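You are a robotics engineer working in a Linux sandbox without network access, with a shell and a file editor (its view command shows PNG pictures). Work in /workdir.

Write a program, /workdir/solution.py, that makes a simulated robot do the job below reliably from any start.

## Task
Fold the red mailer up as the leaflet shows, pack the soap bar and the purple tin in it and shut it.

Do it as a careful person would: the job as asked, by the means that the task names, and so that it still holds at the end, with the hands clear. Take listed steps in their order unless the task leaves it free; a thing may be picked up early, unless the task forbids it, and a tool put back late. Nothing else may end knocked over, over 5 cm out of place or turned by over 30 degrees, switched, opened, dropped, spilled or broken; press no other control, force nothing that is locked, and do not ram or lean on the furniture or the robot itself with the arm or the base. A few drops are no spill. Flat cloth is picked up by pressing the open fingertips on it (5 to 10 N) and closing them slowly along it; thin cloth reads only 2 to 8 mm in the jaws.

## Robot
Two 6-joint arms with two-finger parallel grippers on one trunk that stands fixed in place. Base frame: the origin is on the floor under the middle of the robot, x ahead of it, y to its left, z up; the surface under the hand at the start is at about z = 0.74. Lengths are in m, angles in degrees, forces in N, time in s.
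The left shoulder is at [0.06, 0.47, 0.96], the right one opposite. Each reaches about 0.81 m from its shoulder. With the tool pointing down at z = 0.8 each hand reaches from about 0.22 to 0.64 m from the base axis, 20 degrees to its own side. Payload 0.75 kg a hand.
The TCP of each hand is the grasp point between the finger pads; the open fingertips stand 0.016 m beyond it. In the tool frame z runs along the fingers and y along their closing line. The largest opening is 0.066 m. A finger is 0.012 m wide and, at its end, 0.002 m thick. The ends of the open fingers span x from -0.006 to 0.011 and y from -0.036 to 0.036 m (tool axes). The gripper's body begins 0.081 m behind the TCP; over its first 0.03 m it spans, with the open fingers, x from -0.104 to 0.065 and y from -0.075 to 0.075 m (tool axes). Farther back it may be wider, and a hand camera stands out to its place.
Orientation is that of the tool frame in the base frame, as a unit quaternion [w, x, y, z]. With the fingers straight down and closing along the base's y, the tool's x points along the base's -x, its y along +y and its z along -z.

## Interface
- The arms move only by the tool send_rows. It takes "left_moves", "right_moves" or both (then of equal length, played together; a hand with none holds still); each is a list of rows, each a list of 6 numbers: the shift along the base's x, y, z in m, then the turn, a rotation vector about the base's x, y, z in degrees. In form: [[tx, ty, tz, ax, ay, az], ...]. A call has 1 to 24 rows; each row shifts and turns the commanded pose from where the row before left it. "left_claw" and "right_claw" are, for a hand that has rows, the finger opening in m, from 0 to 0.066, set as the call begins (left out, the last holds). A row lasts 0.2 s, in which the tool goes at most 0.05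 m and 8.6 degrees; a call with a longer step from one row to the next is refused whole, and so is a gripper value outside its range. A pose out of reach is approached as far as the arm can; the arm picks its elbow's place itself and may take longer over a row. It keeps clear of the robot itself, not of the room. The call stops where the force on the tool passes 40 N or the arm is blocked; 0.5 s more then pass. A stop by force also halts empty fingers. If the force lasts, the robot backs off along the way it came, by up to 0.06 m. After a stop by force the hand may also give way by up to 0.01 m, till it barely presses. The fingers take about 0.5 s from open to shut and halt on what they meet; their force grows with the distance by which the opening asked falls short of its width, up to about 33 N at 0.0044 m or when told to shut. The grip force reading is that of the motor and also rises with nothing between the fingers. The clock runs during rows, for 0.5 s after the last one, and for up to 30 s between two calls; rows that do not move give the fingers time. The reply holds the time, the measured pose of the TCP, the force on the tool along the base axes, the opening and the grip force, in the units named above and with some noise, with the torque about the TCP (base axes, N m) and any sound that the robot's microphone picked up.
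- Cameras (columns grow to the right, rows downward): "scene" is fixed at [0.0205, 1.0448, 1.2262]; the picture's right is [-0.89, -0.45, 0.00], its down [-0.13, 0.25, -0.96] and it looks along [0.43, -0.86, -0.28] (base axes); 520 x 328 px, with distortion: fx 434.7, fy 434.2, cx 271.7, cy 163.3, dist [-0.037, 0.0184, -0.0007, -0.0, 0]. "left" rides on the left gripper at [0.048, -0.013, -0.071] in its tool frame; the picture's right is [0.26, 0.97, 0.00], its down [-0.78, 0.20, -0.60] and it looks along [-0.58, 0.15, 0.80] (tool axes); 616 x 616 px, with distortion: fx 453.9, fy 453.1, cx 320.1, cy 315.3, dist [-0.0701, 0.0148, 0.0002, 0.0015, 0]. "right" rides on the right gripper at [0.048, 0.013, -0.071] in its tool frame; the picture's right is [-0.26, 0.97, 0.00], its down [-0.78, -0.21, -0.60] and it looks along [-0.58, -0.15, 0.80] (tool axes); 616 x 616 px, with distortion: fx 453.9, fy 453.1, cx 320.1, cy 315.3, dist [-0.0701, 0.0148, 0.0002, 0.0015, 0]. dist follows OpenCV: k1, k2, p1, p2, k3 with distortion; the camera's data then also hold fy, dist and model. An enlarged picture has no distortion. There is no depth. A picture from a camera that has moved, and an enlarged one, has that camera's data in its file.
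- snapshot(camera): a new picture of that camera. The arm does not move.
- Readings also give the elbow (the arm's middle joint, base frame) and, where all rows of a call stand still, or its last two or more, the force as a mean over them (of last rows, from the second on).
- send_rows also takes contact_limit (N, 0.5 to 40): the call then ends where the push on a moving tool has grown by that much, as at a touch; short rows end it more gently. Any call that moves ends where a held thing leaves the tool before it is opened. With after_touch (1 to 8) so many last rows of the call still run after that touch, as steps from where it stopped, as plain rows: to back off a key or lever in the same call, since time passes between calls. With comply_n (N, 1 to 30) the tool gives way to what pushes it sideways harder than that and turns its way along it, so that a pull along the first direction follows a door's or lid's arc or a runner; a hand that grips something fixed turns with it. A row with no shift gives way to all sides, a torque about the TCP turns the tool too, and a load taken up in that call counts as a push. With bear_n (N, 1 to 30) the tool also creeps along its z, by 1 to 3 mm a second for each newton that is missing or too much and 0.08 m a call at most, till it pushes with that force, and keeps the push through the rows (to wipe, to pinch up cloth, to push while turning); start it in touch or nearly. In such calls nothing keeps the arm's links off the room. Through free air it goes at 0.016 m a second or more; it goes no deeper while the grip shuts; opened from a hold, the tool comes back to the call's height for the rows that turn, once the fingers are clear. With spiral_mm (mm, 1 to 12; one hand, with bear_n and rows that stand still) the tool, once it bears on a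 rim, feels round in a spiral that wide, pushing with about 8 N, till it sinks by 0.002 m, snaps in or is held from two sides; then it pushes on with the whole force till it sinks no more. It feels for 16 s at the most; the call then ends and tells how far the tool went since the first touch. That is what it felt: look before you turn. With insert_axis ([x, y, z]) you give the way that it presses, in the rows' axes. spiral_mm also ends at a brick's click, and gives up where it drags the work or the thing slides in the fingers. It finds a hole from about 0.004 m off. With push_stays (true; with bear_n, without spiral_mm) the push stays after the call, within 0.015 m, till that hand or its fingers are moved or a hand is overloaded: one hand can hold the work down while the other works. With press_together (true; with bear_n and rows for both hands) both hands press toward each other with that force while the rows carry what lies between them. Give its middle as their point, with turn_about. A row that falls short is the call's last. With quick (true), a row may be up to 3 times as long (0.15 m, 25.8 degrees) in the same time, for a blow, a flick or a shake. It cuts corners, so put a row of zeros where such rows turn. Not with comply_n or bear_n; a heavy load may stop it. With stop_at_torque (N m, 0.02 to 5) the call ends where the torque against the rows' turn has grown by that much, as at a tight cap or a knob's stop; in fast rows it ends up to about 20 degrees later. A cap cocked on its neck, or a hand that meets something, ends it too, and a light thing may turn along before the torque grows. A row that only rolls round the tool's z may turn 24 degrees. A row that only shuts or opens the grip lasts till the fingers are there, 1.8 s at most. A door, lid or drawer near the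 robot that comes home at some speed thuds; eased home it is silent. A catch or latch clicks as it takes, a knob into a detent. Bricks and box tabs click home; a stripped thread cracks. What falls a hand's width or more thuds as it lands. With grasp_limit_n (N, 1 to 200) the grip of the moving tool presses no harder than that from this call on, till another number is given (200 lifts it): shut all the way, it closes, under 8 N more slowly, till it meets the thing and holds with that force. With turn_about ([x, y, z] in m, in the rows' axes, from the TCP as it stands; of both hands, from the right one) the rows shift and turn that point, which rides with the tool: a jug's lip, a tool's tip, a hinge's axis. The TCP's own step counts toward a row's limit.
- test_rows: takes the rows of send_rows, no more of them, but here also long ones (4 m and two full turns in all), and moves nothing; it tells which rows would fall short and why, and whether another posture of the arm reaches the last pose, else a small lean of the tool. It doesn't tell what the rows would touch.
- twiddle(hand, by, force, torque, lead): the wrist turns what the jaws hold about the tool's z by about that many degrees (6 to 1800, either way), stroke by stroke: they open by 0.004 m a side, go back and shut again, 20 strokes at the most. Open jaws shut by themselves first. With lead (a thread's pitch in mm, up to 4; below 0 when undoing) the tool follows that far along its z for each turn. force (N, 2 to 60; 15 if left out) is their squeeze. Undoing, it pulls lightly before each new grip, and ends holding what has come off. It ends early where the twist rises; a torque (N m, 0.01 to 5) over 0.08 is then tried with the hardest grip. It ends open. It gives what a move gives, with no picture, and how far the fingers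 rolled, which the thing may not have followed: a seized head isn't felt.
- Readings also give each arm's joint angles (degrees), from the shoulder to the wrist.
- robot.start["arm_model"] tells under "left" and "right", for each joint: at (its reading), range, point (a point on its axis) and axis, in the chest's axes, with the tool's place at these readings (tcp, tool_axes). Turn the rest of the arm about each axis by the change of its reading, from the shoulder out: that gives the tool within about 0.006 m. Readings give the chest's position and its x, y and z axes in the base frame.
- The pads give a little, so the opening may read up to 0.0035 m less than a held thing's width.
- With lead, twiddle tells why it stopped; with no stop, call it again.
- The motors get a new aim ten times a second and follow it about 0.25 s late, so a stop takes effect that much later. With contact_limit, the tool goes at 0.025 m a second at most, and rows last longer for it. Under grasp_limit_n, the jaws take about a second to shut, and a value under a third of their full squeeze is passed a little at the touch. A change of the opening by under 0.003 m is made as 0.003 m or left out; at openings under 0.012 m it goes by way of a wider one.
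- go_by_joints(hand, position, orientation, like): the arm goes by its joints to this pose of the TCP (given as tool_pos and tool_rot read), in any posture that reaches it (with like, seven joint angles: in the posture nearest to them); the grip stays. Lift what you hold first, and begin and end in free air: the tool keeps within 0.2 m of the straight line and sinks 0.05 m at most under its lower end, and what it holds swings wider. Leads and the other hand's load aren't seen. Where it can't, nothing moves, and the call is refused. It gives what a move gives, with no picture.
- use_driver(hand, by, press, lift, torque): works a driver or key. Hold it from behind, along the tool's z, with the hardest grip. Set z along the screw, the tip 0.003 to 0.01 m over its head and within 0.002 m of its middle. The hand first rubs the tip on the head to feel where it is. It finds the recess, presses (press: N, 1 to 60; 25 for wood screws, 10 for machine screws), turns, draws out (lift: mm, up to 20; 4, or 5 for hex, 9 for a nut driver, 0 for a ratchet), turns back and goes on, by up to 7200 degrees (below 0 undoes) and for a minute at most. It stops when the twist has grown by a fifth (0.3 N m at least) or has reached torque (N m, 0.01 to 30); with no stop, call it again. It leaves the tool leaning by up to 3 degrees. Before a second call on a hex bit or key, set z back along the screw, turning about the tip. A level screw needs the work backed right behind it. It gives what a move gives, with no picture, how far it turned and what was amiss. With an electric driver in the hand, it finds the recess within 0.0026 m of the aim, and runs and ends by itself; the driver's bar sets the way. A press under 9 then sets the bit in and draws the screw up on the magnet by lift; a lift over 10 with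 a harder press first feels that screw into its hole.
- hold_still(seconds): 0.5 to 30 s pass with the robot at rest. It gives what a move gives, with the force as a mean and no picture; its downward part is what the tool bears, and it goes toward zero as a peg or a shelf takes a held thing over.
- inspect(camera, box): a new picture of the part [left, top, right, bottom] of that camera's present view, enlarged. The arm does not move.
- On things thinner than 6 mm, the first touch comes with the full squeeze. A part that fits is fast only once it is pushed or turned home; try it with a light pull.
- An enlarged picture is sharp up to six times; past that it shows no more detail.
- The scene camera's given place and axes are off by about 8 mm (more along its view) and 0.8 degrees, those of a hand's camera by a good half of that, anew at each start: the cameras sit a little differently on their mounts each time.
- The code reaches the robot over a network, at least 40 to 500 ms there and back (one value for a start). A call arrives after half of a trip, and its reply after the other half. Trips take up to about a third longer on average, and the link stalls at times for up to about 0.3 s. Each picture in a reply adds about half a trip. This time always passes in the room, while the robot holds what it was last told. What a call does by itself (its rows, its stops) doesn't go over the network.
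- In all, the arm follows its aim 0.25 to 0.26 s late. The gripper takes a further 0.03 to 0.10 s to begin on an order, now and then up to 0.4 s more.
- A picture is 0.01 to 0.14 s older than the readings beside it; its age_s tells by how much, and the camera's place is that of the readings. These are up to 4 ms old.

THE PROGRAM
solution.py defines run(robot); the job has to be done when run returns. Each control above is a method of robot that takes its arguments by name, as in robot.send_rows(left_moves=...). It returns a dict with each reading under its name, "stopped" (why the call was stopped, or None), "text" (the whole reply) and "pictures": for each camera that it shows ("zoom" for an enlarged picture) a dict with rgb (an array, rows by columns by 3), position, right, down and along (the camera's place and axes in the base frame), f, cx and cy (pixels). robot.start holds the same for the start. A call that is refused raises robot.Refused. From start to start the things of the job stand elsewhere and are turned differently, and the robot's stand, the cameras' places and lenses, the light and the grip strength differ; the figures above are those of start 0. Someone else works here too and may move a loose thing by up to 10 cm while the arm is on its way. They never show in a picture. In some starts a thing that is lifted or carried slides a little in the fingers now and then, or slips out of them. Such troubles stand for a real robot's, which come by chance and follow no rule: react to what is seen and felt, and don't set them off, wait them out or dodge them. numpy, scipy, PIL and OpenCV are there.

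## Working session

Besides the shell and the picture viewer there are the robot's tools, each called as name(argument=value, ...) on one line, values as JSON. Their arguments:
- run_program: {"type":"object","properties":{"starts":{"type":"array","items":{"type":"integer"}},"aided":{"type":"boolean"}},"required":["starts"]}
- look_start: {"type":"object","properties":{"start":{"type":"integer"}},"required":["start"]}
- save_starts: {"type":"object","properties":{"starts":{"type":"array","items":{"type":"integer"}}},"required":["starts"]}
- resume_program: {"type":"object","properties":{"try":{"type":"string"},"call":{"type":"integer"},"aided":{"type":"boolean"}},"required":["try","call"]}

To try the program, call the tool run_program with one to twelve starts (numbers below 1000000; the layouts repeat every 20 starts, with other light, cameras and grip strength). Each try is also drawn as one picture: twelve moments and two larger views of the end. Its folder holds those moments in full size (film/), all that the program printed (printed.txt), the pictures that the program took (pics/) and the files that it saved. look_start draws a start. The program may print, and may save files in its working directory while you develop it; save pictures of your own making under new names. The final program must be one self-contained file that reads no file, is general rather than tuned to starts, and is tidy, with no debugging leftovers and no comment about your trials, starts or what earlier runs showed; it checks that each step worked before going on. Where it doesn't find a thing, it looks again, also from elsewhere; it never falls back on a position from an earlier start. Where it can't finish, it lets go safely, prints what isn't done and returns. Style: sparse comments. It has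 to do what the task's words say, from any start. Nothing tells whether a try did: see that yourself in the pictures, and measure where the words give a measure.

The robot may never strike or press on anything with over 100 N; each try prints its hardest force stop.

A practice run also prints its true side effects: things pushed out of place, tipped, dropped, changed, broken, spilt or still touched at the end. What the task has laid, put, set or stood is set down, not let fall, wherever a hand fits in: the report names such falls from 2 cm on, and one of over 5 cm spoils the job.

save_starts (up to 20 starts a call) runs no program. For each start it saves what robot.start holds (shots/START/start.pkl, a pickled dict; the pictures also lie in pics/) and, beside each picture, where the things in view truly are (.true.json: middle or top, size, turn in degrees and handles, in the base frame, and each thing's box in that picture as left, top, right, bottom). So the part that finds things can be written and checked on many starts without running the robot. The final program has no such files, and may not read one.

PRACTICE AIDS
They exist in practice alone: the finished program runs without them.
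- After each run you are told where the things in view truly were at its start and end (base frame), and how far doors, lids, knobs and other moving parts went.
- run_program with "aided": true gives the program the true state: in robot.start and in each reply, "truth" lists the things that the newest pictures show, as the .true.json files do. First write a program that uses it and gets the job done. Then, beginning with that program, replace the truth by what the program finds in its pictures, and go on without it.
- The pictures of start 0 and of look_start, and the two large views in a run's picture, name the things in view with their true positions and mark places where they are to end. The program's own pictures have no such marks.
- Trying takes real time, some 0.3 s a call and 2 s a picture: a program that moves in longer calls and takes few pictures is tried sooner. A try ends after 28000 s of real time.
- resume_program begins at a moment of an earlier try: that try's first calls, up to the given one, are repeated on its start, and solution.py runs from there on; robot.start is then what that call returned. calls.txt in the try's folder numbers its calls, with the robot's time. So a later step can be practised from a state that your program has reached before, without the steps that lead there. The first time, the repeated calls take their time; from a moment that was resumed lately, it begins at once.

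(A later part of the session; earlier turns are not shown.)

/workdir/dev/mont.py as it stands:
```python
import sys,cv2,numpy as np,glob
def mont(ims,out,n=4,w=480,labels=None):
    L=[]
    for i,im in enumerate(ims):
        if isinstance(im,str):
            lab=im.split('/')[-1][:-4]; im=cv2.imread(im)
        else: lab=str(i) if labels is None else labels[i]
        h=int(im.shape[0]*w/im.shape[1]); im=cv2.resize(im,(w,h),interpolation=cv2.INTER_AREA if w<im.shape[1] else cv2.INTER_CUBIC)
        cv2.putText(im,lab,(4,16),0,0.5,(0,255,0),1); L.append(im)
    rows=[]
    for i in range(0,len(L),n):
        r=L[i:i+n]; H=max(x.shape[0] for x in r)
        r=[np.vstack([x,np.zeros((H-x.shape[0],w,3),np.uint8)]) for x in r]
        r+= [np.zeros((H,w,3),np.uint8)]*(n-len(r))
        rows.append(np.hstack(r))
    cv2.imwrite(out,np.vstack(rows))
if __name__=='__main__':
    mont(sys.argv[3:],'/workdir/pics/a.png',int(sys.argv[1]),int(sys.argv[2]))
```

```bash
cd /workdir; cat dev/job.py dev/x1.py dev/dbg.py dev/rec.py dev/res.sh dev/mk.sh dev/last.sh
```

```text
OPEN = 0.066
UP = np.array([0.0, 0.0, 1.0])


def finger(R, way, opening=OPEN):
    """Place along the closing line of the finger that lies toward `way`."""
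    return np.sign(R[:, 1] @ way) * opening / 2


def heel(R):
    """How far a fingertip's lowest corner lies under its middle."""
    return 0.0065 * abs(R[2, 0]) + 0.002 * abs(R[2, 1])


def turned(keys, t):
    """Orientation at `t` between the (t, R) pairs of `keys`."""
    s = np.interp(t, [k[0] for k in keys], np.arange(len(keys)))
    i = min(int(s), len(keys) - 2)
    return blend(pose(keys[i][1]), pose(keys[i + 1][1]), s - i)[:3, :3]


class Job:
    def __init__(self, robot):
        self.robot = robot
        self.arms = Arms(robot)
        self.left, self.right = self.arms.hands
        self.box = Mailer(flat_pose(0.37, 0, 0, 0.74))

    def go(self, paths, **how):
        self.arms.move(paths, free=True, **how)
        show(self, 'go', list(paths))
        self.arms.settle(list(paths))

    def travel(self, paths, **how):
        paths = {h: h.route(p if isinstance(p, list) else [p]) for h, p in paths.items()}
        self.arms.move(paths, free=True, **dict(dict(speed=0.22), **how))

    def other(self, hand):
        return self.right if hand is self.left else self.left

    def parked(self, hand):
        return pose(aim(leaning(-hand.sign * 90, 10), heading(-hand.sign * 90)), (0.34, hand.sign * 0.26, 0.93))

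    def park(self, *hands, **how):
        self.travel({h: self.parked(h) for h in hands or self.arms.hands}, **how)

    def bear(self, hand, goal, push, y=0.0, rounds=1):
        """Go to `goal` pushing, then take the place where the fingertip stopped as the goal."""
        self.arms.move({hand: goal}, push={hand: push}, speed=0.04, rest=1)
        for _ in range(rounds):
            way = unit(push)
            self.arms.move({hand: shifted(hand.goal, way * (hand.miss(y) @ way))}, speed=0.04, rest=1)

    def hold(self, hand, u, v, R, force=16):
        spot = at_tip(R, self.box.at(u, v, BOARD) + UP * heel(R))
        self.travel({hand: shifted(spot, UP * 0.012 - R[:, 2] * 0.08)}, grip={hand: 0})
        self.go({hand: shifted(spot, UP * 0.008)})
        self.bear(hand, spot, -UP * force)

    def let_go(self, hand):
        up = shifted(hand.goal, UP * 0.012)
        self.arms.move({hand: up}, push={hand: (0, 0, 0)}, speed=0.05)
        self.travel({hand: shifted(up, -up[:3, 2] * 0.08)})

    def press(self, hand, way, force, within=1.5):
        """Trim the push until the force that the arm reads along `way` is right."""
        for _ in range(5):
            short = force + hand.force @ way
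            if abs(short) < within:
                return
            self.arms.move({}, push={hand: hand.push + way * short * 0.5}, rest=2)

    def prise(self, hand, edge, R, stops, force, stay):
        """Take a flat flap up by friction on its cut edge; edge(a) gives the edge and the way it faces at angle a."""
        arms, holder = self.arms, self.other(hand)
        point, out = edge(0)
        y = finger(R, out)
        start = at_tip(R, point + out * 0.006 - UP * BOARD / 2000, y)
        self.travel({hand: shifted(start, UP * 0.06)}, grip={hand: OPEN})
        self.go({hand: shifted(start, UP * 0.006)})
        note(self, 'over')
        self.bear(hand, start, -UP * 10, y)
        near(self, 'down', hand, y)
        level, held = hand.tip(y)[2], holder.push
        arms.move({hand: shifted(hand.goal, -out * 0.007 - UP * 0.001)}, speed=0.02, rest=1,
                  push={hand: -out * (force + 2) - UP * 8, holder: held + out * (force - 8)})
        near(self, 'in', hand, y)
        for first, last in zip((0,) + stops, stops):
            path = []
            for a in np.linspace(first, last, 4)[1:]:
                p, way = edge(a)
                path.append(at_tip(R, p - way * 0.002 + UP * (level - point[2]), y))
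            lift = np.cross(way, np.cross(UP, out))
            arms.move({hand: path}, push={hand: -way * force + lift * 2}, speed=0.03)
            hand.catch_up(y, lift)
            near(self, 'at %d' % last, hand, y, last == stops[-1], **{k: v * last for k, v in self.expect.items()})
        arms.wait(stay)
        state(self)
        hand.trim = np.zeros(3)
        arms.move({hand: shifted(hand.goal, way * 0.008)}, push={hand: (0, 0, 0), holder: held}, speed=0.05)
        note(self, 'off', **{k: v * last * .4 for k, v in self.expect.items()})

    def swing(self, hand, place, stops, y=0.0, push=None, speed=0.05):
        """Follow place(a) through the angles of `stops`."""
        for first, last in zip(stops, stops[1:]):
            path = [place(a) for a in np.linspace(first, last, int(abs(last - first) / 6) + 2)[1:]]
            self.arms.move({hand: path}, push={hand: push(last)} if push else None, speed=speed)
            hand.catch_up(y, unit(apply(path[-1], TIP + (0, y, 0)) - apply(path[-2], TIP + (0, y, 0))))
            near(self, 'at %d' % last, hand, y, last == stops[-1], **{k: v * last for k, v in self.expect.items()})

    def withdraw(self, hand, way, far=0.05):
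        hand.trim = np.zeros(3)
        self.arms.move({hand: shifted(hand.goal, way)}, push={hand: (0, 0, 0)}, speed=0.06)
        self.travel({hand: shifted(hand.goal, -hand.goal[:3, 2] * far)})

    def edge(self, panel, u, v, out, angles):
        def place(a):
            T = self.box.frame(panel, angles(a))
            return apply(T, np.array([u, v, BOARD / 2]) / 1000), T[:3, :3] @ (out[0], out[1], 0)
        return place

    def look(self):
        state(self, take=True)

    def front(self):
        box, hand = self.box, self.right
        self.hold(self.left, 28, 50, box.tool(-130, 39, 23), 23)
        edge = self.edge('front', -108.5, 26, (-1, 0), lambda a: {'front': a})
        self.expect = {'F': 1}
        self.prise(hand, edge, box.tool(0, 7, 90), (6, 16, 28, 42), 14, 3)
        keys = [(10, box.tool(35, 16, 92)), (70, box.tool(60, 12, 70)), (140, box.tool(70, 22, 65))]
        y = finger(keys[0][1], box.way(-1, 0, 0))

        def place(a):
            R, A = turned(keys, a), {'front': a}
            low = box.at(-108.5, -22, 0, 'front', A)
            low = low + R[:, 2] * min(0.014, low[2] - box.at(0, 0, 4)[2])
            return at_tip(R, low + (box.at(-96, -22, -1, 'front', A) - low) * np.interp(a, (65, 95), (0, 1)), y)

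        def push(a):
            axes = box.frame('front', {'front': a})[:3, :3]
            return axes[:, 0] * np.interp(a, (50, 80), (4, 0)) + axes[:, 2] * (1 + a / 45)
        self.press(self.left, -UP, 24)
        self.go({hand: [shifted(hand.goal, box.way(-0.008, 0, 0)), shifted(place(12), box.way(-0.004, 0, 0))]})
        near(self, 'down', hand, y)
        self.arms.move({hand: place(12)}, push={hand: push(0) * 0.7}, speed=0.03)
        near(self, 'under', hand, y)
        self.swing(hand, place, (12, 30, 50, 70, 95, 120, 135, 142), y, push)
        self.arms.wait(10)
        state(self)
        self.withdraw(hand, UP * 0.03 + box.way(-0.02, 0, 0))
        note(self, 'off', True, F=83)
        self.let_go(self.left)

    def start_wing(self):
        box = self.box
        self.hold(self.left, 160, 40, box.tool(-70, 36, 4))
        edge = self.edge('right wing', 162, -122, (0, -1), lambda a: {'right wing': a})
        self.expect = {'rW': 1}
        self.prise(self.right, edge, box.tool(90, 8, 0), (7, 20, 35, 52), 9, 3)
        self.withdraw(self.right, UP * 0.005)
        self.let_go(self.left)

    def lift_back(self):
        box, hand = self.box, self.right
        self.hold(self.left, -13, 18, box.tool(-51, 20, 177))
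        keys = [(5, box.tool(104, 46, 14)), (50, box.tool(112, 69, 60)), (100, box.tool(122, 49, 127))]
        y = finger(keys[0][1], -UP)
        start = at_tip(keys[0][1], box.at(136, -122, 5), y)
        self.travel({hand: shifted(start, UP * 0.05)}, grip={hand: OPEN})
        self.go({hand: start})
        note(self, 'beside', True)

        def place(a):
            return at_tip(turned(keys, a), box.at(128, -78, -2, 'lid', {'back': a}), y)
        self.arms.move({hand: place(6)}, push={hand: box.way(0, 2, 0)}, speed=0.04)
        near(self, 'under', hand, y, True, B=8, rW=35)
        self.expect = {'B': 1}
        self.swing(hand, place, (6, 25, 50, 75, 100), y, lambda a: box.frame('back', {'back': a})[:3, 2] * a / 30)
        self.arms.wait(6)
        state(self)
        self.withdraw(hand, box.way(0.02, -0.03, 0))
        note(self, 'off', True, B=55, rW=22)
        self.let_go(self.left)

    def fold_back(self):
        box, hand = self.box, self.right
        self.hold(self.left, -17, 127, box.tool(-85, 38, 120))
        keys = [(50, box.tool(111, 67, 98)), (110, box.tool(140, 50, 138))]
        y = 0.0

        def place(a):
            return at_tip(turned(keys, a), box.at(126, np.interp(a, (50, 95), (-68, -62)), -4, 'lid', {'back': a}), y)
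        start = place(44)
        self.travel({hand: shifted(start, -start[:3, 2] * 0.08)}, grip={hand: 0})
        self.go({hand: start})
        note(self, 'beside', True)
        self.expect = {'B': 1}
        self.swing(hand, place, (44, 75, 100, 120, 135, 144), y, lambda a: box.frame('back', {'back': a})[:3, 2] * a / 45)
        self.arms.wait(10)
        state(self)
        hand.trim = np.zeros(3)
        self.arms.move({hand: [place(a) for a in (130, 115, 100, 85, 72)]}, push={hand: (0, 0, 0)})
        note(self, 'back', B=80)
        self.withdraw(hand, box.way(0, -0.01, 0), 0.07)
        note(self, 'off', True)
        self.let_go(self.left)

    def ears(self, hand):
        box, s, holder = self.box, hand.sign, self.other(hand)
        self.hold(holder, 0, -s * 118, box.tool(s * 90, 30, 0))
        for end, first, last in ((1, (-105, 47, -100), (-79, 59, -57)), (-1, (-92, 43, -20), (-99, 51, 20))):
            ear = '%s %s ear' % (hand.side, 'back' if end > 0 else 'front')
            keys = [(a, box.tool(s * toward, tilt, s * look)) for a, (toward, tilt, look) in ((0, first), (148, last))]

            def place(a):
                return at_tip(turned(keys, a), box.at(end * 79, s * 120, -4, ear, {ear: a}))
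            start = shifted(place(0), box.way(end * 0.02, 0, 0))
            self.travel({hand: shifted(start, -start[:3, 2] * 0.07)}, grip={hand: 0})
            self.go({hand: start})
            note(self, 'beside')
            self.expect = {SHORT[ear]: 1}
            self.swing(hand, place, (0, 45, 90, 120, 140, 152), 0, lambda a: box.frame(ear, {ear: a})[:3, 2] * a / 90)
            self.arms.wait(8)
            state(self)
            hand.trim = np.zeros(3)
            self.arms.move({hand: [place(a) for a in (135, 120, 105, 90, 75)]}, push={hand: (0, 0, 0)})
            self.withdraw(hand, box.way(0, s * 0.01, 0), 0.09)
            note(self, 'off', True, **{SHORT[ear]: 88})
        self.let_go(holder)

    def jaws(self, s, lower, upper, u=-10):
        """Pose and opening that put the two fingertips at these (v, w) beside the side wall `s`."""
        box = self.box
        a, b = box.at(u, s * lower[0], lower[1]), box.at(u, s * upper[0], upper[1])
        tilt = np.degrees(np.arctan2(upper[1] - lower[1], lower[0] - upper[0]))
        R = box.tool(-s * 90, tilt, 0)
        return at_tip(rot(R[:, 1], np.interp(tilt, (0, 30), (16, 0)) * np.sign(np.cross(R[:, 1], R[:, 2]) @ box.way(1, 0, 0))) @ R, (a + b) / 2), np.linalg.norm(a - b)

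    def lift_side(self, hand):
        s, side, box = hand.sign, hand.side + ' ', self.box
        self.hold(self.other(hand), -8, -s * 24, box.tool(s * 55, 14, -s * 89))
        edge = self.edge(side + 'inner', -10, s * 202.5, (0, s), lambda a: {side + 'inner': a})
        self.expect = {side[0] + 'I': 1}
        self.prise(hand, edge, box.tool(-s * 90, 7, 0), (7, 20, 40, 62), 9, 2)
        self.withdraw(hand, UP * 0.005 + box.way(0, s * 0.015, 0), 0.02)
        keys = [(20, box.tool(-s * 90, 50, 0)), (90, box.tool(-s * 90, 30, 0))]
        y = s * np.sign(keys[0][1][:, 1] @ box.way(0, 1, 0)) * OPEN / 2
        start = at_tip(keys[0][1], box.at(-10, s * 203, 6), y)
        self.travel({hand: [shifted(hand.goal, box.way(0, s * 0.03, 0)), shifted(start, box.way(0, s * 0.01, 0.03))]})
        self.go({hand: start})
        note(self, 'beside', True)
        self.arms.move({hand: at_tip(keys[0][1], box.at(-10, s * 160, 8), y)}, push={hand: box.way(0, -s * 1, 0)}, speed=0.04)
        near(self, 'wedge', hand, y, True, **{side[0] + 'O': 10, side[0] + 'I': 30})

        def place(a):
            return at_tip(turned(keys, a), box.at(-10, s * 131, -3, side + 'outer', {side + 'outer': a}), y)
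        self.expect = {side[0] + 'O': 1}
        self.swing(hand, place, (10, 18, 50, 80, 94), y, lambda a: box.frame(side + 'outer', {side + 'outer': a})[:3, 2] * a / 45)
        self.arms.wait(5)
        state(self)
        hand.trim = np.zeros(3)
        self.arms.move({hand: [place(70), place(45)]}, push={hand: (0, 0, 0)})
        note(self, 'back', **{side[0] + 'O': 50})
        self.withdraw(hand, box.way(0, s * 0.01, 0), 0.09)
        note(self, 'off', True)

    def roll_side(self, hand):
        s, side, box, arms = hand.sign, hand.side + ' ', self.box, self.arms
        keys = np.array([(160, 30, 138, 78), (116, 30, 94, 78), (92, 38, 58, 72), (92, 40, 54, 56), (92, 38, 60, 40), (91, 28, 70, 28)], float)
        start, opening = self.jaws(s, keys[0, :2], keys[0, 2:])
        self.travel({hand: shifted(start, box.way(0, s * 0.03, 0.04))}, grip={hand: opening})
        self.go({hand: start})
        note(self, 'open', True)
        for t in (1, 1.5, 2, 2.5, 3, 3.5, 4, 4.5, 5):
            k = [np.interp(t, range(len(keys)), column) for column in keys.T]
            goal, opening = self.jaws(s, k[:2], k[2:])
            arms.move({hand: goal}, grip={hand: opening}, push={hand: box.way(0, -s * np.interp(t, (2, 3.5), (2, 0)), -np.interp(t, (1.5, 3), (0, 3)))}, speed=0.05)
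            hand.catch_up(0, gain=0.5)
            near(self, 'roll %.1f' % t, hand, 0, t in (1, 2, 3, 4, 5), **{side[0] + n: np.interp(t, range(6), a) for n, a in (('O', (50, 55, 90, 90, 90, 90)), ('T', (0, 25, 25, 45, 60, 75)), ('I', (40, 50, 50, 60, 75, 85)))})
            if t == 3:
                self.let_go(self.other(hand))
                self.park(self.other(hand))
                near(self, 'alone', hand)
        for opening in (0.015, 0.008, 0):
            arms.move({}, grip={hand: opening}, rest=4)
            near(self, 'pinch', hand, 0, opening == 0, **{side[0] + 'T': 90, side[0] + 'I': 90})
        hand.trim = np.zeros(3)
        arms.move({}, grip={hand: 0.03}, push={hand: (0, 0, 0)}, rest=3)
        near(self, 'open', hand, 0, True)
        self.travel({hand: shifted(hand.goal, UP * 0.07)})
        note(self, 'off', True)


def run(robot):
    global JOB
    JOB = job = Job(robot); L, R = job.arms.hands
    L.offset[:] = [0.4, 0.4, 0.1, -0.9, -0.9, 0.8]; R.offset[:] = [0.8, -0.4, 1.3, -1.1, -3.2, 2.2]
    for h in (L, R): h.goal = h.pose()
    job.box.place = flat_pose(0.3629, 0.002, -7.263, 0.74)
    def begin():
        job.travel({h: pose(aim((0, 0, -1), heading(-h.sign * 45)), (0.3, h.sign * 0.33, 1.0)) for h in (L, R)}, speed=.15)
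        job.park(); note(job, 'parked')
    def S(f, *a): return lambda: (f(*a), job.park(), job.look())
    stages(job, [begin, S(job.front), S(job.start_wing), S(job.lift_back), S(job.fold_back), S(job.ears, R), S(job.ears, L),
        lambda: job.lift_side(R), S(job.roll_side, R),
    ])
    note(job, "end", True)


import pickle, os
np.set_printoptions(suppress=True, linewidth=200, precision=1)
LOGF = open('log.txt', 'w')
def log(*a):
    print('%d:' % REC.n, *a, file=LOGF, flush=True)
TRUE = {'front wall': 'front', 'back wall': 'back', 'lid': 'lid', 'tuck flap': 'tuck'}
SHORT = {'front': 'F', 'back': 'B', 'lid': 'lid', 'tuck': 'tuck'}
for s_, c_ in (('left ', 'l'), ('right ', 'r')):
    for a_, b_, d_ in (('front ear', 'front ear', 'Fe'), ('back ear', 'back ear', 'Be'), ('outer wall', 'outer', 'O'), ('wall top', 'top', 'T'), ('inner wall', 'inner', 'I'), ('lid wing', 'wing', 'W')):
        TRUE[s_ + a_] = s_ + b_; SHORT[s_ + b_] = c_ + d_
def truth(reply):
    T = {t['name']: t for t in reply['truth']}
    ang = {TRUE[n[11:]]: t['now'] for n, t in T.items() if n[11:] in TRUE}
    if 'red mailer' not in T: return None, ang, None, T
    m = T['red mailer']
    P, Q = [(0, 0)], [m['centre'][:2]]
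    for n, p in (('front wall', (-54, 0)), ('back wall', (54, 0)), ('left outer wall', (0, 88.3)), ('right outer wall', (0, -88.3))):
        if 'red mailer ' + n in T: P.append(p); Q.append(T['red mailer ' + n]['pivot'][:2])
    P, Q = np.array(P) / 1000, np.array(Q); p, q = P - P.mean(0), Q - Q.mean(0)
    yaw = m['yaw'] + 90
    if len(P) > 3: yaw = yaw + np.clip(wrap(np.degrees(np.arctan2((p[:, 0] * q[:, 1] - p[:, 1] * q[:, 0]).sum(), (p * q).sum())) - yaw), -.45, .45)
    c = Q.mean(0) - rot((0, 0, 1), yaw)[:2, :2] @ P.mean(0)
    return flat_pose(c[0], c[1], yaw, 0.74), ang, m, T
def sv(a, n=1):
    return '(' + ' '.join('%.*f' % (n, x) for x in a) + ')'
def show(job, tag, hands=None):
    s = str(tag); arms = job.arms; B = job.box.place
    for h in hands or [h for h in arms.hands if h.tip()[2] < 0.9]:
        p = apply(inv(B), h.tip()); g = apply(inv(B), apply(h.goal, TIP))
        s += ' | %s %s e%s F%s w%.1f' % (h.side[0], sv(p * 1000, 0), sv((p - g) * 1000, 0), sv(h.force, 0), h.width * 1000)
    r = arms.reply
    extra = [l for l in r['text'].split('\n') if not any(l.startswith(k) for k in ('time', 'left_', 'right_', 'chest', 'left joints', 'right joints', 'stops so far'))]
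    log(s, extra or '', r['stopped'] or '')
def state(job, cams=('scene',), take=False):
    A = {}; B = m = None
    for c in cams:
        b, ang, mm, T = truth(job.robot.snapshot(camera=c)); A.update(ang)
        if b is not None and B is None: B, m = b, mm
    s = ''
    if B is not None:
        d = inv(job.box.place) @ B
        s = 'box %s %.1f moved %s %.1f tilt %d' % (sv(m['centre'], 3), yaw_of(B), sv(d[:2, 3] * 1000, 0), yaw_of(d), m['tilt'])
        if take: job.box.place = B
    job.seen = dict(getattr(job, 'seen', {}), **A)
    if take: job.box.angle.update(job.seen if REC.n > 169 else A)
    log('     ', s, ' '.join('%s=%.0f' % (v, A[k]) for k, v in SHORT.items() if k in A and abs(A[k]) > 1.5), '?' + ','.join(v for k, v in SHORT.items() if k not in A))
    return B, A
def zoom(job, p=(0, 0, 50), r=0.17):
    p = job.box.at(*p)
    v = View(job.robot.start['pictures']['scene'])
    c = v.project(np.array(p)); d = r * v.K[0, 0] / np.linalg.norm(v.T[:3, 3] - p)
    box = [max(0, c[0] - d), max(0, c[1] - d * .7), min(519, c[0] + d), min(327, c[1] + d * .7)]
    return job.robot.inspect(camera='scene', box=[int(x) for x in box])
DRY = False
def note(job, tag, pic=False, **expect):
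    """dev: log the state; in a dry run, check clearances with the expected angles"""
    if DRY: return job.arms.check(tag, expect, pic)
    show(job, tag); state(job)
    if pic: zoom(job)
def near(job, tag, hand, y=0.0, pic=False, **expect):
    if DRY: return job.arms.check(tag, expect, pic)
    B = job.box.place; p = apply(inv(B), hand.tip(y)); g = apply(inv(B), apply(hand.goal, TIP + (0, y, 0)))
    b, A, m, T = truth(job.robot.snapshot(camera='scene')); d = inv(B) @ b if b is not None else np.eye(4)
    r = job.arms.reply
    extra = [l for l in r['text'].split('\n') if not any(l.startswith(k) for k in ('time', 'left_', 'right_', 'chest', 'left joints', 'right joints', 'stops so far'))]
    log(tag, hand.side[0], sv(p * 1000), 'goal', sv(g * 1000, 0), 'F', sv(B[:3, :3].T @ hand.force, 0), 'w%.0f' % (hand.width * 1000), 'box', sv(d[:2, 3] * 1000, 0), '%.1f' % yaw_of(d), 'tilt %d' % m['tilt'] if m and m['tilt'] > 1 else '', ' '.join('%s=%.0f' % (v, A[k]) for k, v in SHORT.items() if k in A and abs(A[k]) > 1.5), extra or '', r['stopped'] or '')
    if pic: zoom(job)

def stages(job, todo):
    """dev: run the stages, saving a checkpoint after each; on a resume go on from the checkpoint"""
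    first = 0
    if not DRY and REC.saved:
        first, hands, box, more = REC.saved
        for h, d in zip(job.arms.hands, hands): h.__dict__.update(d)
        job.box.__dict__.update(box); job.__dict__.update(more); job.arms.reply = dict(text='', stopped=None)
    for i, f in enumerate(todo):
        if i < first: continue
        f()
        if not DRY:
            more = {k: v for k, v in job.__dict__.items() if k not in ('robot', 'arms', 'left', 'right', 'box', 'eyes')}
            pickle.dump((i + 1, [{k: v for k, v in h.__dict__.items() if k != 'chain'} for h in job.arms.hands], job.box.__dict__, more), open('ck%d.pkl' % REC.n, 'wb'))
            log('==== checkpoint after stage', i)


class Recorder:
    def __init__(self, robot):
        import shutil
        self.robot, self.Refused, self.n, self.upto = robot, robot.Refused, 0, 0
        self.start, self.saved = robot.start, None
        if 'arm_model' not in robot.start or robot.start['time'] > 0.5:
            folder, upto = open('/workdir/dev/resume.txt').read().split()
            self.upto = int(upto); self.tape = open('/workdir/runs/%s/tape.pkl' % folder, 'rb')
            self.start = pickle.load(self.tape)
            path = '/workdir/runs/%s/ck%s.pkl' % (folder, upto)
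            if os.path.exists(path): self.saved = pickle.load(open(path, 'rb')); self.n = self.upto
        self.out = open('tape.pkl', 'wb'); pickle.dump(self.start, self.out)
    def __getattr__(self, name):
        def call(**k):
            if name == 'test_rows': return self.robot.test_rows(**k)
            self.n += 1
            if self.n <= self.upto:
                was, r = pickle.load(self.tape)
                assert was == name, (self.n, was, name)
                if self.n == self.upto: log('---- resumed at', self.n)
            else:
                r = dict(getattr(self.robot, name)(**k))
            pickle.dump((name, r), self.out); self.out.flush()
            return r
        return call
_run = run
def run(robot):
    global REC
    REC = Recorder(robot)
    _run(REC)
#!/bin/bash
# res.sh RUN CALL: build and set the resume point
cd /workdir; echo "$(basename runs/$1_*) $2" > dev/resume.txt; dev/mk.sh dev/job.py dev/x1.py; cat dev/resume.txt
#!/bin/bash
cd /workdir; cat dev/base.py dev/cam.py dev/hand.py dev/box.py dev/dbg.py "$@" dev/rec.py > solution.py; python3 -m py_compile solution.py
#!/bin/bash
cd /workdir; R=$(ls -d runs/* | tail -1); echo $R; date +%T; cat $R/log.txt | cut -c1-220; grep -A12 Traceback $R/printed.txt | tail -8
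ls $R/pics/*zoom.png >/dev/null 2>&1 && python3 dev/mont.py ${1:-3} ${2:-520} $R/pics/*zoom.png
```

```bash
cd /workdir; dev/res.sh 029 275; cat dev/dry.py; cat dev/geom.py
```

```text
029_start1 275
# dry run: python3 dev/dry.py files... ; checks reach and clearances between notes
import sys, os, types
exec(open('/workdir/dev/geom.py').read())
os.chdir('/tmp')
for f in ['dev/box.py', 'dev/dbg.py'] + [a for a in sys.argv[1:] if a.endswith('.py')]: exec(open('/workdir/' + f).read())
ONLY = [a for a in sys.argv[1:] if not a.endswith('.py') and not a.isdigit()]; FROM = max([int(a) for a in sys.argv[1:] if a.isdigit()] + [0]); STAGE = 0
DRY = True; Job.press = lambda *a, **k: None; Hand.catch_up = lambda *a, **k: None; IMG = []
LONG = {v: k for k, v in SHORT.items()}
def log(*a): pass
def state(*a, **k): pass
def zoom(*a, **k): pass
def show(*a, **k): pass
def stages(job, todo):
    global STAGE
    for STAGE, f in enumerate(todo): f()
class Arms:
    def __init__(self, robot):
        self.robot = robot
        self.left, self.right = (Hand(robot.start, s) for s in SIDES); self.hands = (self.left, self.right); self.trace = []; self.was = {}; self.reply = {}
    def move(self, paths, speed=0.15, grip=None, push=None, rest=0, free=False, **k):
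        paths = {h: [h.goal] + (p if isinstance(p, list) else [p]) for h, p in paths.items()}
        for h, w in (grip or {}).items(): h.opening = h.width = w
        marks = {h: np.cumsum([0] + [max(np.linalg.norm(gap(a, b)[:3]) / .015, np.degrees(np.linalg.norm(gap(a, b)[3:])) / 6, 1e-6) for a, b in zip(p, p[1:])]) for h, p in paths.items()}
        n = int(np.ceil(max([m[-1] for m in marks.values()] + [1])))
        for t in np.arange(1, n + 1) / n:
            for h, p in paths.items():
                s = np.interp(t * marks[h][-1], marks[h], np.arange(len(p))); i = min(int(s), len(p) - 2)
                h.goal = blend(p[i], p[i + 1], s - i)
                q, h.short = h.chain.solve(h.goal, h.q_goal + h.offset); h.dq = np.abs(q - h.offset - h.q_goal).max(); h.q = h.q_goal = q - h.offset
            self.trace.append({h.side: (h.goal, h.opening, h.q + h.offset, getattr(h, 'short', 0), getattr(h, 'dq', 0), h in paths) for h in self.hands})
        return True
    def settle(self, *a, **k): pass
    def wait(self, *a, **k): pass
    def take(self, *a): pass
    def check(self, tag, expect, pic):
        box = JOB.box; now = {SHORT[k]: v for k, v in box.angle.items()}; now.update(self.was); end = dict(now, **expect)
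        tr, self.trace = self.trace, []; self.was.update(expect)
        for k, v in expect.items(): box.angle[LONG[k]] = v
        if not tr or STAGE < FROM or (ONLY and not any(str(tag).startswith(o) for o in ONLY)): return
        worst = {}
        def low(k, c):
            if k not in worst or c[0] < worst[k][0]: worst[k] = c
        for i, st in enumerate(tr):
            t = (i + 1) / len(tr); a = {k: now[k] + (end[k] - now[k]) * t for k in now}; bp = box_parts(box.place, a); P = {}
            for s, (T, w, q, miss, dq, moved) in st.items():
                P[s] = hand_parts(T, w, s, q)[0]; c = s[0]
                low(c + ' box', clear(P[s], bp, skip=lambda x, y: (y == 'floor' or (y[1:] == 'O' and a[y] == 0)) and x[:2] in ('f+', 'f-'), far=.03) + ('%.1f' % t,))
                z, k = min((v[:, 2].min() - .74, k) for k, v in P[s].items() if k[:2] not in ('f+', 'f-')); low(c + ' table', (min(z, .03), k, '', '%.1f' % t))
                low(c + ' plat', clear(P[s], {'p': boxpts((-.2, .165), (-.38, .38), (.6, .85))}, far=.03) + ('%.1f' % t,))
                if miss > .001: low(c + ' MISS', (-miss, '', '', '%.1f' % t))
                if abs(q[4]) < 15: low(c + ' q5', (abs(q[4]) / 1000, '', '', '%.1f' % t))
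                if dq > 15: low(c + ' dq', (-dq / 1000, '', '', '%.1f' % t))
                m = np.minimum(q - CH[s].range[:, 0], CH[s].range[:, 1] - q); m[2] -= 15
                if m.min() < 6: low(c + ' lim', (m.min() / 1000, 'q%d' % (m.argmin() + 1), '', '%.1f' % t))
            low('hands', clear(P['left'], P['right'], far=.03) + ('%.1f' % t,))
        print('%-16s' % str(tag), '; '.join('%s %.0f %s-%s@%s' % (k, c[0] * 1000, c[1], c[2], c[3]) for k, c in worst.items() if c[0] < .0299), '| q', *[np.round(st[s][2]).astype(int).tolist() for s in SIDES if st[s][5]])
        if pic: IMG.extend(scene(box.place, end, {s: st[s][:2] for s in SIDES}, str(tag), size=(400, 300), span=.55, views=VIEWS))
VIEWS = ((-.7, -.5, .45), (0, -1, .02), (-1, 0, .02), (0, 0, 1))
robot = types.SimpleNamespace(start=START, hold_still=lambda **k: None)
run(robot)
if IMG: save(IMG, len(VIEWS))
# offline geometry: hands, arms, box; clearance and drawing
import sys, pickle, numpy as np, cv2
from scipy.spatial import ConvexHull
exec(open('/workdir/dev/base.py').read()); exec(open('/workdir/dev/cam.py').read()); exec(open('/workdir/dev/hand.py').read())
np.set_printoptions(suppress=True, linewidth=200, precision=1)
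START = pickle.load(open('/workdir/shots/1/start.pkl', 'rb'))
CH = {s: Chain(START, s) for s in SIDES}
def boxpts(x, y, z): return np.array([(a, b, c) for a in x for b in y for c in z], float)
def cyl(p, q, r, n=8):
    p, q = np.array(p, float), np.array(q, float); d = unit(q - p); a = unit(np.cross(d, [0.3, 0.5, 0.8])); b = np.cross(d, a)
    ring = np.array([np.cos(t) * a + np.sin(t) * b for t in np.arange(n) * 2 * np.pi / n]) * r
    return np.vstack([p + ring, q + ring])
def gripper(w):
    h = w * 500
    P = {}
    for s in (1, -1):
        P['f%+d' % s] = np.vstack([boxpts((-4, 9), (s * h, s * (h + 2.5)), (16.5,)), boxpts((-19, 23), (s * (h + 4), s * (h + 23)), (-30,)), boxpts((-25, 28), (s * (h + 6), s * (h + 27)), (-52, -72))])
    P['rail'] = boxpts((-37, 33), (-75, 75), (-72, -100))
    P['motor'] = cyl((0, 0, -97), (0, 0, -175), 33)
    P['block'] = np.vstack([boxpts((-60, -110), (-22, 22), (-90, -137)), boxpts((-30,), (-15, 15), (-100, -120))])
    P['cam'] = boxpts((33, 65), (-28, 28), (-68, -95))
    return {k: v / 1000 for k, v in P.items()}
def hand_parts(T, w, side=None, q=None):
    P = {k: apply(T, v) for k, v in gripper(w).items()}
    if side:
        q, miss = CH[side].solve(T, q if q is not None else seed(side, T))
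        _, pts, ax = CH[side].frames(q)
        P['wrist'] = cyl(pts[4] - ax[4] * .035, pts[4] + ax[4] * .035, .035)
        P['fore'] = cyl(pts[3] - (pts[4] - pts[3]) * 1.3, pts[4], .033)
        P['upper'] = cyl(pts[1], pts[2], .035)
        return P, q, miss
    return P
def seed(side, T):
    c = CH[side]; w = T[:3, 3] - .205 * T[:3, 2]
    best = None
    for q6 in (-90, 0, 90):
        q = np.array([-np.degrees(np.arctan2(w[1] - c.point[0][1], w[0] - c.point[0][0])), 30, 70, 0, 70, q6])
        q, m = c.solve(T, q)
        sc = m * 1000 + abs(q[3]) / 90 + abs(q[5]) / 400
        if best is None or sc < best[0]: best = (sc, q)
    return best[1]
HALF = dict(
 floor=[(-54, -88.3), (54, -88.3), (54, 88.3), (-54, 88.3)],
 F=[(-108.5, -84.8), (-54, -84.8), (-54, 84.8), (-108.5, 84.8)], B=[(54, -84.8), (109, -84.8), (109, 84.8), (54, 84.8)],
 lid=[(109, -76.9), (213.5, -76.9), (213.5, 76.9), (109, 76.9)],
 tuck=[(213.5, -71.5), (241, -71.5), (251, -69), (258, -62), (261, -52), (261, 52), (258, 62), (251, 69), (241, 71.5), (213.5, 71.5)],
 Fe=[(-106.8, 84.8), (-105, 110), (-91, 135), (-60, 135), (-56, 131), (-56, 84.8)], Be=[(106.8, 84.8), (105, 110), (91, 135), (60, 135), (56, 131), (56, 84.8)],
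 O=[(-54.3, 88.3), (-54.3, 143.4), (54.3, 143.4), (54.3, 88.3)], T=[(-50.5, 143.4), (-50.3, 150), (50.3, 150), (50.5, 143.4)],
 I=[(-50.3, 150), (-48, 202.5), (48, 202.5), (50.3, 150)], t1=[(19, 202.5), (21, 205.5), (36, 205.5), (38, 202.5)], t2=[(-19, 202.5), (-21, 205.5), (-36, 205.5), (-38, 202.5)],
 W=[(111, 76.9), (114, 88), (122, 100), (137, 112), (154, 122), (190, 122), (205, 76.9)])
def panel_frames(a):
    g = lambda k: a.get(k, 0)
    def H(p, ax, d): return about(np.array([p[0], p[1], 1.5]) / 1000, ax, d)
    T = {'floor': np.eye(4), 'F': H((-54, 0), (0, 1, 0), g('F')), 'B': H((54, 0), (0, -1, 0), g('B'))}
    T['lid'] = T['B'] @ H((109, 0), (0, -1, 0), g('lid')); T['tuck'] = T['lid'] @ H((213.5, 0), (0, -1, 0), g('tuck'))
    for c, s in (('l', 1), ('r', -1)):
        for k, par, v in (('Fe', 'F', 84.8), ('Be', 'B', 84.8), ('O', 'floor', 88.3), ('T', c + 'O', 143.4), ('I', c + 'T', 150), ('W', 'lid', 76.9)):
            T[c + k] = T[par] @ H((0, s * v), (s, 0, 0), g(c + k))
        T[c + 't1'] = T[c + 't2'] = T[c + 'I']
    return T
def box_parts(B, a):
    P = {}
    for k, T in panel_frames(a).items():
        o = np.array(HALF[k] if k in HALF else HALF[k[1:]], float)
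        if k not in HALF and k[0] == 'r': o = o * (1, -1)
        P[k] = apply(B @ T, np.vstack([np.c_[o, np.full(len(o), z)] for z in (0, 3)]) / 1000)
    return P
def cdist(A, B, it=40):
    """distance of two convex hulls (Frank-Wolfe on the difference); negative: rough depth"""
    d = A.mean(0) - B.mean(0)
    from scipy.optimize import nnls
    D = (A[:, None] - B[None]).reshape(-1, 3)
    try: eq = ConvexHull(D).equations
    except Exception: eq = ConvexHull(D, qhull_options='QJ').equations
    m = eq[:, 3].max()
    if m <= 0: return m
    x, _ = nnls(np.vstack([D.T, np.ones(len(D)) * 10]), [0, 0, 0, 10])
    return np.linalg.norm(D.T @ x)
def clear(P, Q, skip=lambda a, b: False, far=.04):
    best = (far, '', '')
    for a, A in P.items():
        for b, Bq in Q.items():
            if skip(a, b): continue
            lo = np.maximum(A.min(0) - Bq.max(0), Bq.min(0) - A.max(0)).max()
            if lo > max(best[0], 0): continue
            d = cdist(A, Bq)
            if d < best[0]: best = (d, a, b)
    return best
def draw(groups, eye, at, size=(600, 450), f=None, label=''):
    eye, at = np.array(eye, float), np.array(at, float); z = unit(at - eye); x = unit(np.cross(z, (0, 0, 1)) if abs(z[2]) < .999 else np.array([0, -1., 0])); y = np.cross(z, x)
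    f = f or size[0] * np.linalg.norm(at - eye) / .55
    img = np.full((size[1], size[0], 3), (200, 170, 140), np.uint8); Z = np.zeros((size[1], size[0]))
    gx, gy = np.meshgrid(np.arange(size[0]), np.arange(size[1]))
    for parts, col in groups:
        for V in parts.values():
            h = ConvexHull(V); C = (V - eye) @ np.array([x, y, z]).T; px = C[:, :2] / C[:, 2:] * f + np.array(size) / 2
            for s, e in zip(h.simplices, h.equations):
                if e[:3] @ eye + e[3] < 0 or C[s, 2].min() < .02: continue
                lo = np.clip(px[s].min(0).astype(int), 0, size); hi = np.clip(px[s].max(0).astype(int) + 2, 0, size)
                if (hi <= lo).any(): continue
                m = np.zeros((hi[1] - lo[1], hi[0] - lo[0]), np.uint8); cv2.fillConvexPoly(m, np.round((px[s] - lo) * 16).astype(np.int32), 1, shift=4)
                n = np.array([x, y, z]) @ e[:3]; d = n @ C[s[0]]
                sl = (slice(lo[1], hi[1]), slice(lo[0], hi[0]))
                iz = np.clip((n[0] * (gx[sl] - size[0] / 2) / f + n[1] * (gy[sl] - size[1] / 2) / f + n[2]) / d, 1 / C[s, 2].max(), 1 / C[s, 2].min())
                k = (m > 0) & (iz > Z[sl]); Z[sl][k] = iz[k]
                img[sl][k] = np.array(col) * (.55 + .45 * e[:3] @ unit([-.3, -.5, .8]))
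    cv2.putText(img, label, (5, 18), 0, .5, (0, 0, 0), 1)
    return img
def scene(B, a, hands, label='', views=((-.6, -.5, .45), (0, -1, .02)), at=None, size=(600, 450), span=.55):
    G = [(box_parts(B, a), (70, 80, 240))]
    for s, (T, w) in hands.items(): G.append((hand_parts(T, w, s)[0], (90, 160, 90) if s == 'left' else (170, 110, 90)))
    at = apply(B, (0, 0, .07)) if at is None else at
    return [draw(G, at + B[:3, :3] @ unit(v) * 1.5, at, size, size[0] * 1.5 / span, label) for v in views]
def save(imgs, n=2, path='/workdir/pics/a.png'):
    imgs = list(imgs) + [imgs[0] * 0] * (-len(imgs) % n)
    cv2.imwrite(path, np.vstack([np.hstack(imgs[i:i + n]) for i in range(0, len(imgs), n)]))
def report(B, a, hands):
    P = {s: hand_parts(T, w, s) for s, (T, w) in hands.items()}; bp = box_parts(B, a); out = ''
    fm = lambda c: '%.0f %s-%s' % (c[0] * 1000, c[1], c[2])
    for s, (p, q, miss) in P.items():
        out += '%s q%s miss%.0f table %.0f box %s | ' % (s[0], np.round(q).astype(int), miss * 1000, min(v[:, 2].min() for k, v in p.items() if k[0:2] not in ('f+', 'f-')) * 1000 - 740, fm(clear(p, bp)))
    if len(P) == 2: out += 'hands ' + fm(clear(P['left'][0], P['right'][0]))
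    return out
```

resume_program(try="runs/029_start1", call=275, aided=true)

```text
start 1: the program ran to its end; ended at 448 s after 111 calls; force stops 0; side effects: none; picture: runs/031_start1/film.png
truly, at the start (base frame, m): red mailer middle [0.363, 0.002, 0.741], turned -97.0 degrees; soap bar middle [0.655, 0.265, 0.749], turned -63.0 degrees; red mailer inside top [0.367, 0.001, 0.743], turned -97.0 degrees; purple tin middle [0.62, -0.215, 0.749], turned 115.0 degrees; red mailer right outer wall middle [0.348, -0.113, 0.741], turned to -0.0 degrees (shut 90.0, open 0.0); red mailer right wall top middle [0.345, -0.144, 0.741], turned to 0.0 degrees (shut 90.0, open 0.0); red mailer right front ear middle [0.27, -0.096, 0.741], turned to -0.0 degrees (shut 90.0, open 0.0); red mailer right inner wall middle [0.341, -0.174, 0.741], turned to 0.0 degrees (shut 90.0, open 0.0); red mailer right back ear middle [0.429, -0.116, 0.741], turned to 0.0 degrees (shut 90.0, open 0.0); red mailer front wall middle [0.282, 0.012, 0.741], turned to 0.0 degrees (shut 90.0, open 0.0); red mailer back wall middle [0.444, -0.008, 0.741], turned to -0.0 degrees (shut 90.0, open 0.0); red mailer right lid wing middle [0.512, -0.115, 0.741], turned to 0.0 degrees (shut 90.0, open 0.0); red mailer lid middle [0.523, -0.018, 0.741], turned to -0.0 degrees (shut 90.0, open 0.0); red mailer left outer wall middle [0.378, 0.117, 0.741], turned to -0.0 degrees (shut 90.0, open 0.0); red mailer left front ear middle [0.297, 0.12, 0.741], turned to -0.0 degrees (shut 90.0, open 0.0); red mailer left back ear middle [0.456, 0.1, 0.741], turned to 0.0 degrees (shut 90.0, open 0.0)
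truly, at the end (base frame, m): red mailer middle [0.357, 0.011, 0.741], turned -95.0 degrees; soap bar middle [0.655, 0.265, 0.749], turned -63.0 degrees; purple tin middle [0.62, -0.215, 0.749], turned 115.0 degrees; red mailer left inner wall middle [0.373, 0.188, 0.744], turned to 0.8 degrees (shut 90.0, open 0.0); red mailer right inner wall middle [0.347, -0.094, 0.813], turned to 68.5 degrees (shut 90.0, open 0.0); red mailer right wall top middle [0.346, -0.11, 0.789], turned to 8.0 degrees (shut 90.0, open 0.0); red mailer right lid wing middle [0.435, -0.091, 0.845], turned to 29.2 degrees (shut 90.0, open 0.0); red mailer left wall top middle [0.37, 0.158, 0.742], turned to 1.1 degrees (shut 90.0, open 0.0); orange salt slab middle [0.33, -0.384, 0.753], turned -94.0 degrees; red mailer left lid wing middle [0.461, 0.099, 0.841], turned to 0.2 degrees (shut 90.0, open 0.0); red mailer left front ear middle [0.323, 0.099, 0.775], turned to 93.1 degrees (shut 90.0, open 0.0); red mailer left outer wall middle [0.367, 0.127, 0.742], turned to 0.7 degrees (shut 90.0, open 0.0); pink salt slab middle [0.42, -0.386, 0.753], turned -94.0 degrees; red mailer right outer wall middle [0.347, -0.092, 0.764], turned to 54.6 degrees (shut 90.0, open 0.0); red mailer left back ear middle [0.407, 0.093, 0.775], turned to 87.0 degrees (shut 90.0, open 0.0); red mailer right back ear middle [0.391, -0.079, 0.775], turned to 85.2 degrees (shut 90.0, open 0.0)
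truly, parts that move: red mailer right outer wall turns from 90 (shut) to 0 (open) degrees: -0 at the start, -0 to 98.4 on the way, 54.6 at the end; red mailer right wall top turns from 90 (shut) to 0 (open) degrees: 0 at the start, 0 to 20.4 on the way, 8 at the end; red mailer right front ear turns from 90 (shut) to 0 (open) degrees: -0 at the start, -0 to 112.6 on the way, 87.7 at the end; red mailer right inner wall turns from 90 (shut) to 0 (open) degrees: 0 at the start, 0 to 119.2 on the way, 68.5 at the end; red mailer right back ear turns from 90 (shut) to 0 (open) degrees: 0 at the start, 0 to 109.5 on the way, 85.2 at the end; red mailer front wall turns from 90 (shut) to 0 (open) degrees: 0 at the start, 0 to 68.2 on the way, 68.2 at the end; red mailer back wall turns from 90 (shut) to 0 (open) degrees: -0 at the start, -0 to 67.2 on the way, 67.2 at the end; red mailer right lid wing turns from 90 (shut) to 0 (open) degrees: 0 at the start, 0 to 29.4 on the way, 29.2 at the end
```

```bash
cd /workdir; dev/last.sh 4 400 | sed 's/ ?.*//; s/ l[FB]e=[0-9]*//g; s/ rW=29//' | cut -c1-190
```

```text
runs/031_start1
22:39:23
278: go | l (-10 23 14) e(-2 -1 2) F(-1 3 1) w0.0  
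285: go | r (-13 -177 9) e(-3 -1 -2) F(1 1 1) w65.8  
288: over | l (-10 26 2) e(-2 2 0) F(-4 9 25) w0.0 | r (-11 -177 10) e(-1 -1 -1) F(2 2 -2) w65.8  
289:       box (0.372 -0.005 0.741) -2.5 moved (0 -0) -0.5 tilt 0 F=67 rFe=91 rBe=85
292: down r (-13.0 -211.9 -1.1) goal (-10 -208 -1) F (-5 -5 20) w66 box (0 -0) -0.5  F=67 rFe=91 rBe=85  
294: in r (-11.0 -203.5 -0.9) goal (-10 -201 -2) F (-4 -17 15) w66 box (0 -0) -0.6  F=67 rFe=91 rBe=85  
296: at 7 r (-10.9 -202.8 2.0) goal (-10 -200 5) F (-1 -12 -3) w66 box (0 -0) -0.6  F=67 rFe=91 rBe=85 rO=2  
298: at 20 r (-11.1 -200.7 15.8) goal (-10 -197 16) F (-1 -13 -1) w66 box (0 -0) -0.6  F=67 B=65 rFe=91 rBe=85 rT=9 rI=10  
300: at 40 r (-10.1 -186.6 35.7) goal (-10 -188 31) F (0 -5 -1) w66 box (0 -0) -0.6  F=67 B=65 rFe=91 rBe=85 rT=14 rI=35  
302: at 62 r (-11.1 -174.7 41.5) goal (-10 -173 43) F (-1 -6 2) w66 box (0 -0) -0.6  F=67 B=65 rFe=91 rBe=85 rT=14 rI=50  
305:       box (0.372 -0.005 0.741) -2.6 moved (0 -0) -0.6 tilt 0 F=67 B=65 rFe=91 rBe=85 rT=14 rI=50
306: off | l (-10 26 2) e(-2 2 0) F(-4 6 25) w0.0 | r (-10 -145 54) e(0 -1 0) F(2 2 -2) w65.8  
307:       box (0.372 -0.005 0.741) -2.6 moved (0 -0) -0.6 tilt 0 F=67 B=65 rFe=91 rBe=85 rO=10 rT=8 rI=41
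311: go | r (-9 -182 31) e(1 -1 -1) F(-2 -1 2) w65.8  
314: beside | l (-9 26 2) e(-1 2 0) F(-4 6 25) w0.0 | r (-11 -182 31) e(-1 -0 0) F(0 1 2) w65.8  
315:       box (0.372 -0.005 0.741) -2.6 moved (0 -1) -0.6 tilt 0 F=67 B=65 rFe=91 rBe=85 rI=25
318: wedge r (-9.6 -159.7 7.7) goal (-10 -160 8) F (-2 -3 1) w66 box (0 -1) -0.6  F=67 B=65 rFe=91 rBe=85 rO=5 rT=2 rI=28  
321: at 18 r (-7.9 -131.9 9.2) goal (-10 -130 10) F (-1 -4 -3) w66 box (0 -1) -0.6  F=67 B=65 rFe=91 rBe=85 rO=21 rT=2 rI=26  
323: at 50 r (-8.5 -118.0 32.7) goal (-10 -119 31) F (1 -1 -6) w66 box (0 -1) -0.6  F=67 B=65 rFe=91 rBe=85 rO=52 rI=26  
325: at 80 r (-10.0 -101.6 44.4) goal (-10 -100 43) F (-4 -5 0) w66 box (0 -1) -0.6  F=67 B=65 rFe=91 rBe=85 rO=77 rI=26  
327: at 94 r (-9.7 -90.3 45.4) goal (-10 -90 44) F (-3 -5 1) w66 box (1 -0) -0.6  F=67 B=65 rFe=93 rBe=93 rO=91 rI=26  
330:       box (0.372 -0.006 0.741) -2.8 moved (1 -1) -0.8 tilt 0 F=67 B=65 rFe=96 rBe=96 rO=93 rI=26
331: back | l (-9 26 2) e(-1 2 -0) F(-4 6 25) w0.0 | r (-10 -98 52) e(-0 -0 1) F(-0 0 1) w65.8  
332:       box (0.373 -0.006 0.741) -2.8 moved (1 -1) -0.8 tilt 0 F=67 B=65 rFe=91 rBe=85 rO=51 rI=25
334: off | l (-9 26 2) e(-1 2 -0) F(-5 7 24) w0.0 | r (-10 -169 120) e(-0 -0 3) F(4 2 -1) w65.8  
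335:       box (0.373 -0.006 0.741) -2.8 moved (1 -1) -0.8 tilt 0 F=67 B=65 rFe=91 rBe=85 rO=51 rI=25
336: ==== checkpoint after stage 7
338: go | r (-10 -149 55) e(-0 -0 1) F(-2 -1 3) w52.6  
339: open | l (-9 26 2) e(-1 2 -0) F(-3 6 25) w0.0 | r (-10 -149 54) e(0 0 -0) F(-2 -2 2) w52.6  
340:       box (0.373 -0.006 0.741) -2.6 moved (1 -1) -0.6 tilt 0 F=67 B=65 rFe=91 rBe=85 rO=51 rI=25
343: roll 1.0 r (-10.3 -104.1 54.0) goal (-10 -105 54) F (-2 -2 2) w53 box (1 -1) -0.6  F=67 B=65 rFe=91 rBe=86 rO=82 rI=25  
346: roll 1.5 r (-8.3 -88.5 57.2) goal (-10 -90 54) F (0 -2 -2) w50 box (1 -1) -0.6  F=67 rFe=98 rBe=97 rO=93 rT=4 rI=30  
348: roll 2.0 r (-8.7 -74.3 57.7) goal (-10 -75 55) F (-0 -2 -1) w50 box (1 -1) -0.6  F=67 B=65 rFe=112 rBe=109 rO=98 rT=10 rI=41  
351: roll 2.5 r (-8.6 -72.8 56.2) goal (-10 -74 52) F (1 -0 1) w44 box (1 -1) -0.6  F=67 B=65 rFe=109 rBe=107 rO=98 rT=13 rI=53  
353: roll 3.0 r (-10.8 -74.8 44.3) goal (-10 -73 48) F (-1 -2 3) w41 box (1 -1) -0.6  F=67 B=65 rFe=104 rBe=103 rO=96 rT=14 rI=94  
359: alone r (-12.2 -73.8 43.0) goal (-10 -73 48) F (-0 -1 3) w41 box (1 -0) -0.6  F=67 B=65 rFe=104 rBe=102 rO=95 rT=12 rI=97  
361: roll 3.5 r (-12.5 -75.4 39.5) goal (-10 -75 44) F (-1 -3 2) w36 box (1 -1) -0.6  F=67 B=65 rFe=91 rBe=90 rO=90 rT=11 rI=114  
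363: roll 4.0 r (-10.1 -75.2 39.6) goal (-10 -76 39) F (-2 -2 4) w33 box (2 -1) 0.0  F=67 B=65 rFe=90 rBe=90 rO=90 rT=12 rI=118  
366: roll 4.5 r (-10.0 -75.1 39.2) goal (-10 -78 34) F (-5 -5 13) w30 box (2 -1) 0.0  F=68 B=65 rFe=90 rBe=90 rO=90 rT=13 rI=119  
368: roll 5.0 r (-9.1 -74.8 39.0) goal (-10 -81 28) F (-8 -8 20) w29 box (3 -0) 0.4  F=68 B=66 rFe=91 rBe=91 rO=90 rT=17 rI=117  
371: pinch r (-8.1 -73.9 38.8) goal (-10 -81 28) F (-7 -3 28) w29 box (4 0) 0.4  F=68 B=66 rFe=92 rBe=92 rO=91 rT=19 rI=116  
373: pinch r (-8.1 -74.0 38.7) goal (-10 -81 28) F (-6 -3 28) w29 box (4 0) 0.4  F=68 B=66 rFe=92 rBe=92 rO=91 rT=20 rI=115  
375: pinch r (-8.1 -74.2 38.7) goal (-10 -81 28) F (-6 -3 28) w29 box (4 0) 0.4  F=68 B=66 rFe=92 rBe=92 rO=91 rT=20 rI=115  
378: open r (-8.0 -74.7 38.4) goal (-10 -81 28) F (-1 -2 0) w33 box (5 -1) 0.6  F=68 B=66 rFe=90 rBe=90 rO=90 rT=14 rI=118  
380: off | r (-10 -80 101) e(0 0 0) F(-0 -1 -2) w29.4 ['stopped in row 2 (right hand): the held thing left the tool; the commanded pose is now the measured one'] stopped in row 2 (right hand
381:       box (0.358 0.012 0.747) -4.9 moved (-14 16) -2.9 tilt 6 F=68 B=65 rFe=88 rBe=85 rO=58 rT=8 rI=72
384:       box (0.357 0.011 0.741) -5.0 moved (-15 16) -3.0 tilt 0 rBe=85 rO=55 rT=8 rI=68
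384: ==== checkpoint after stage 8
384: end  
385:       box (0.357 0.011 0.741) -5.0 moved (0 0) 0.0 tilt 0 rBe=85 rO=55 rT=8 rI=68
```

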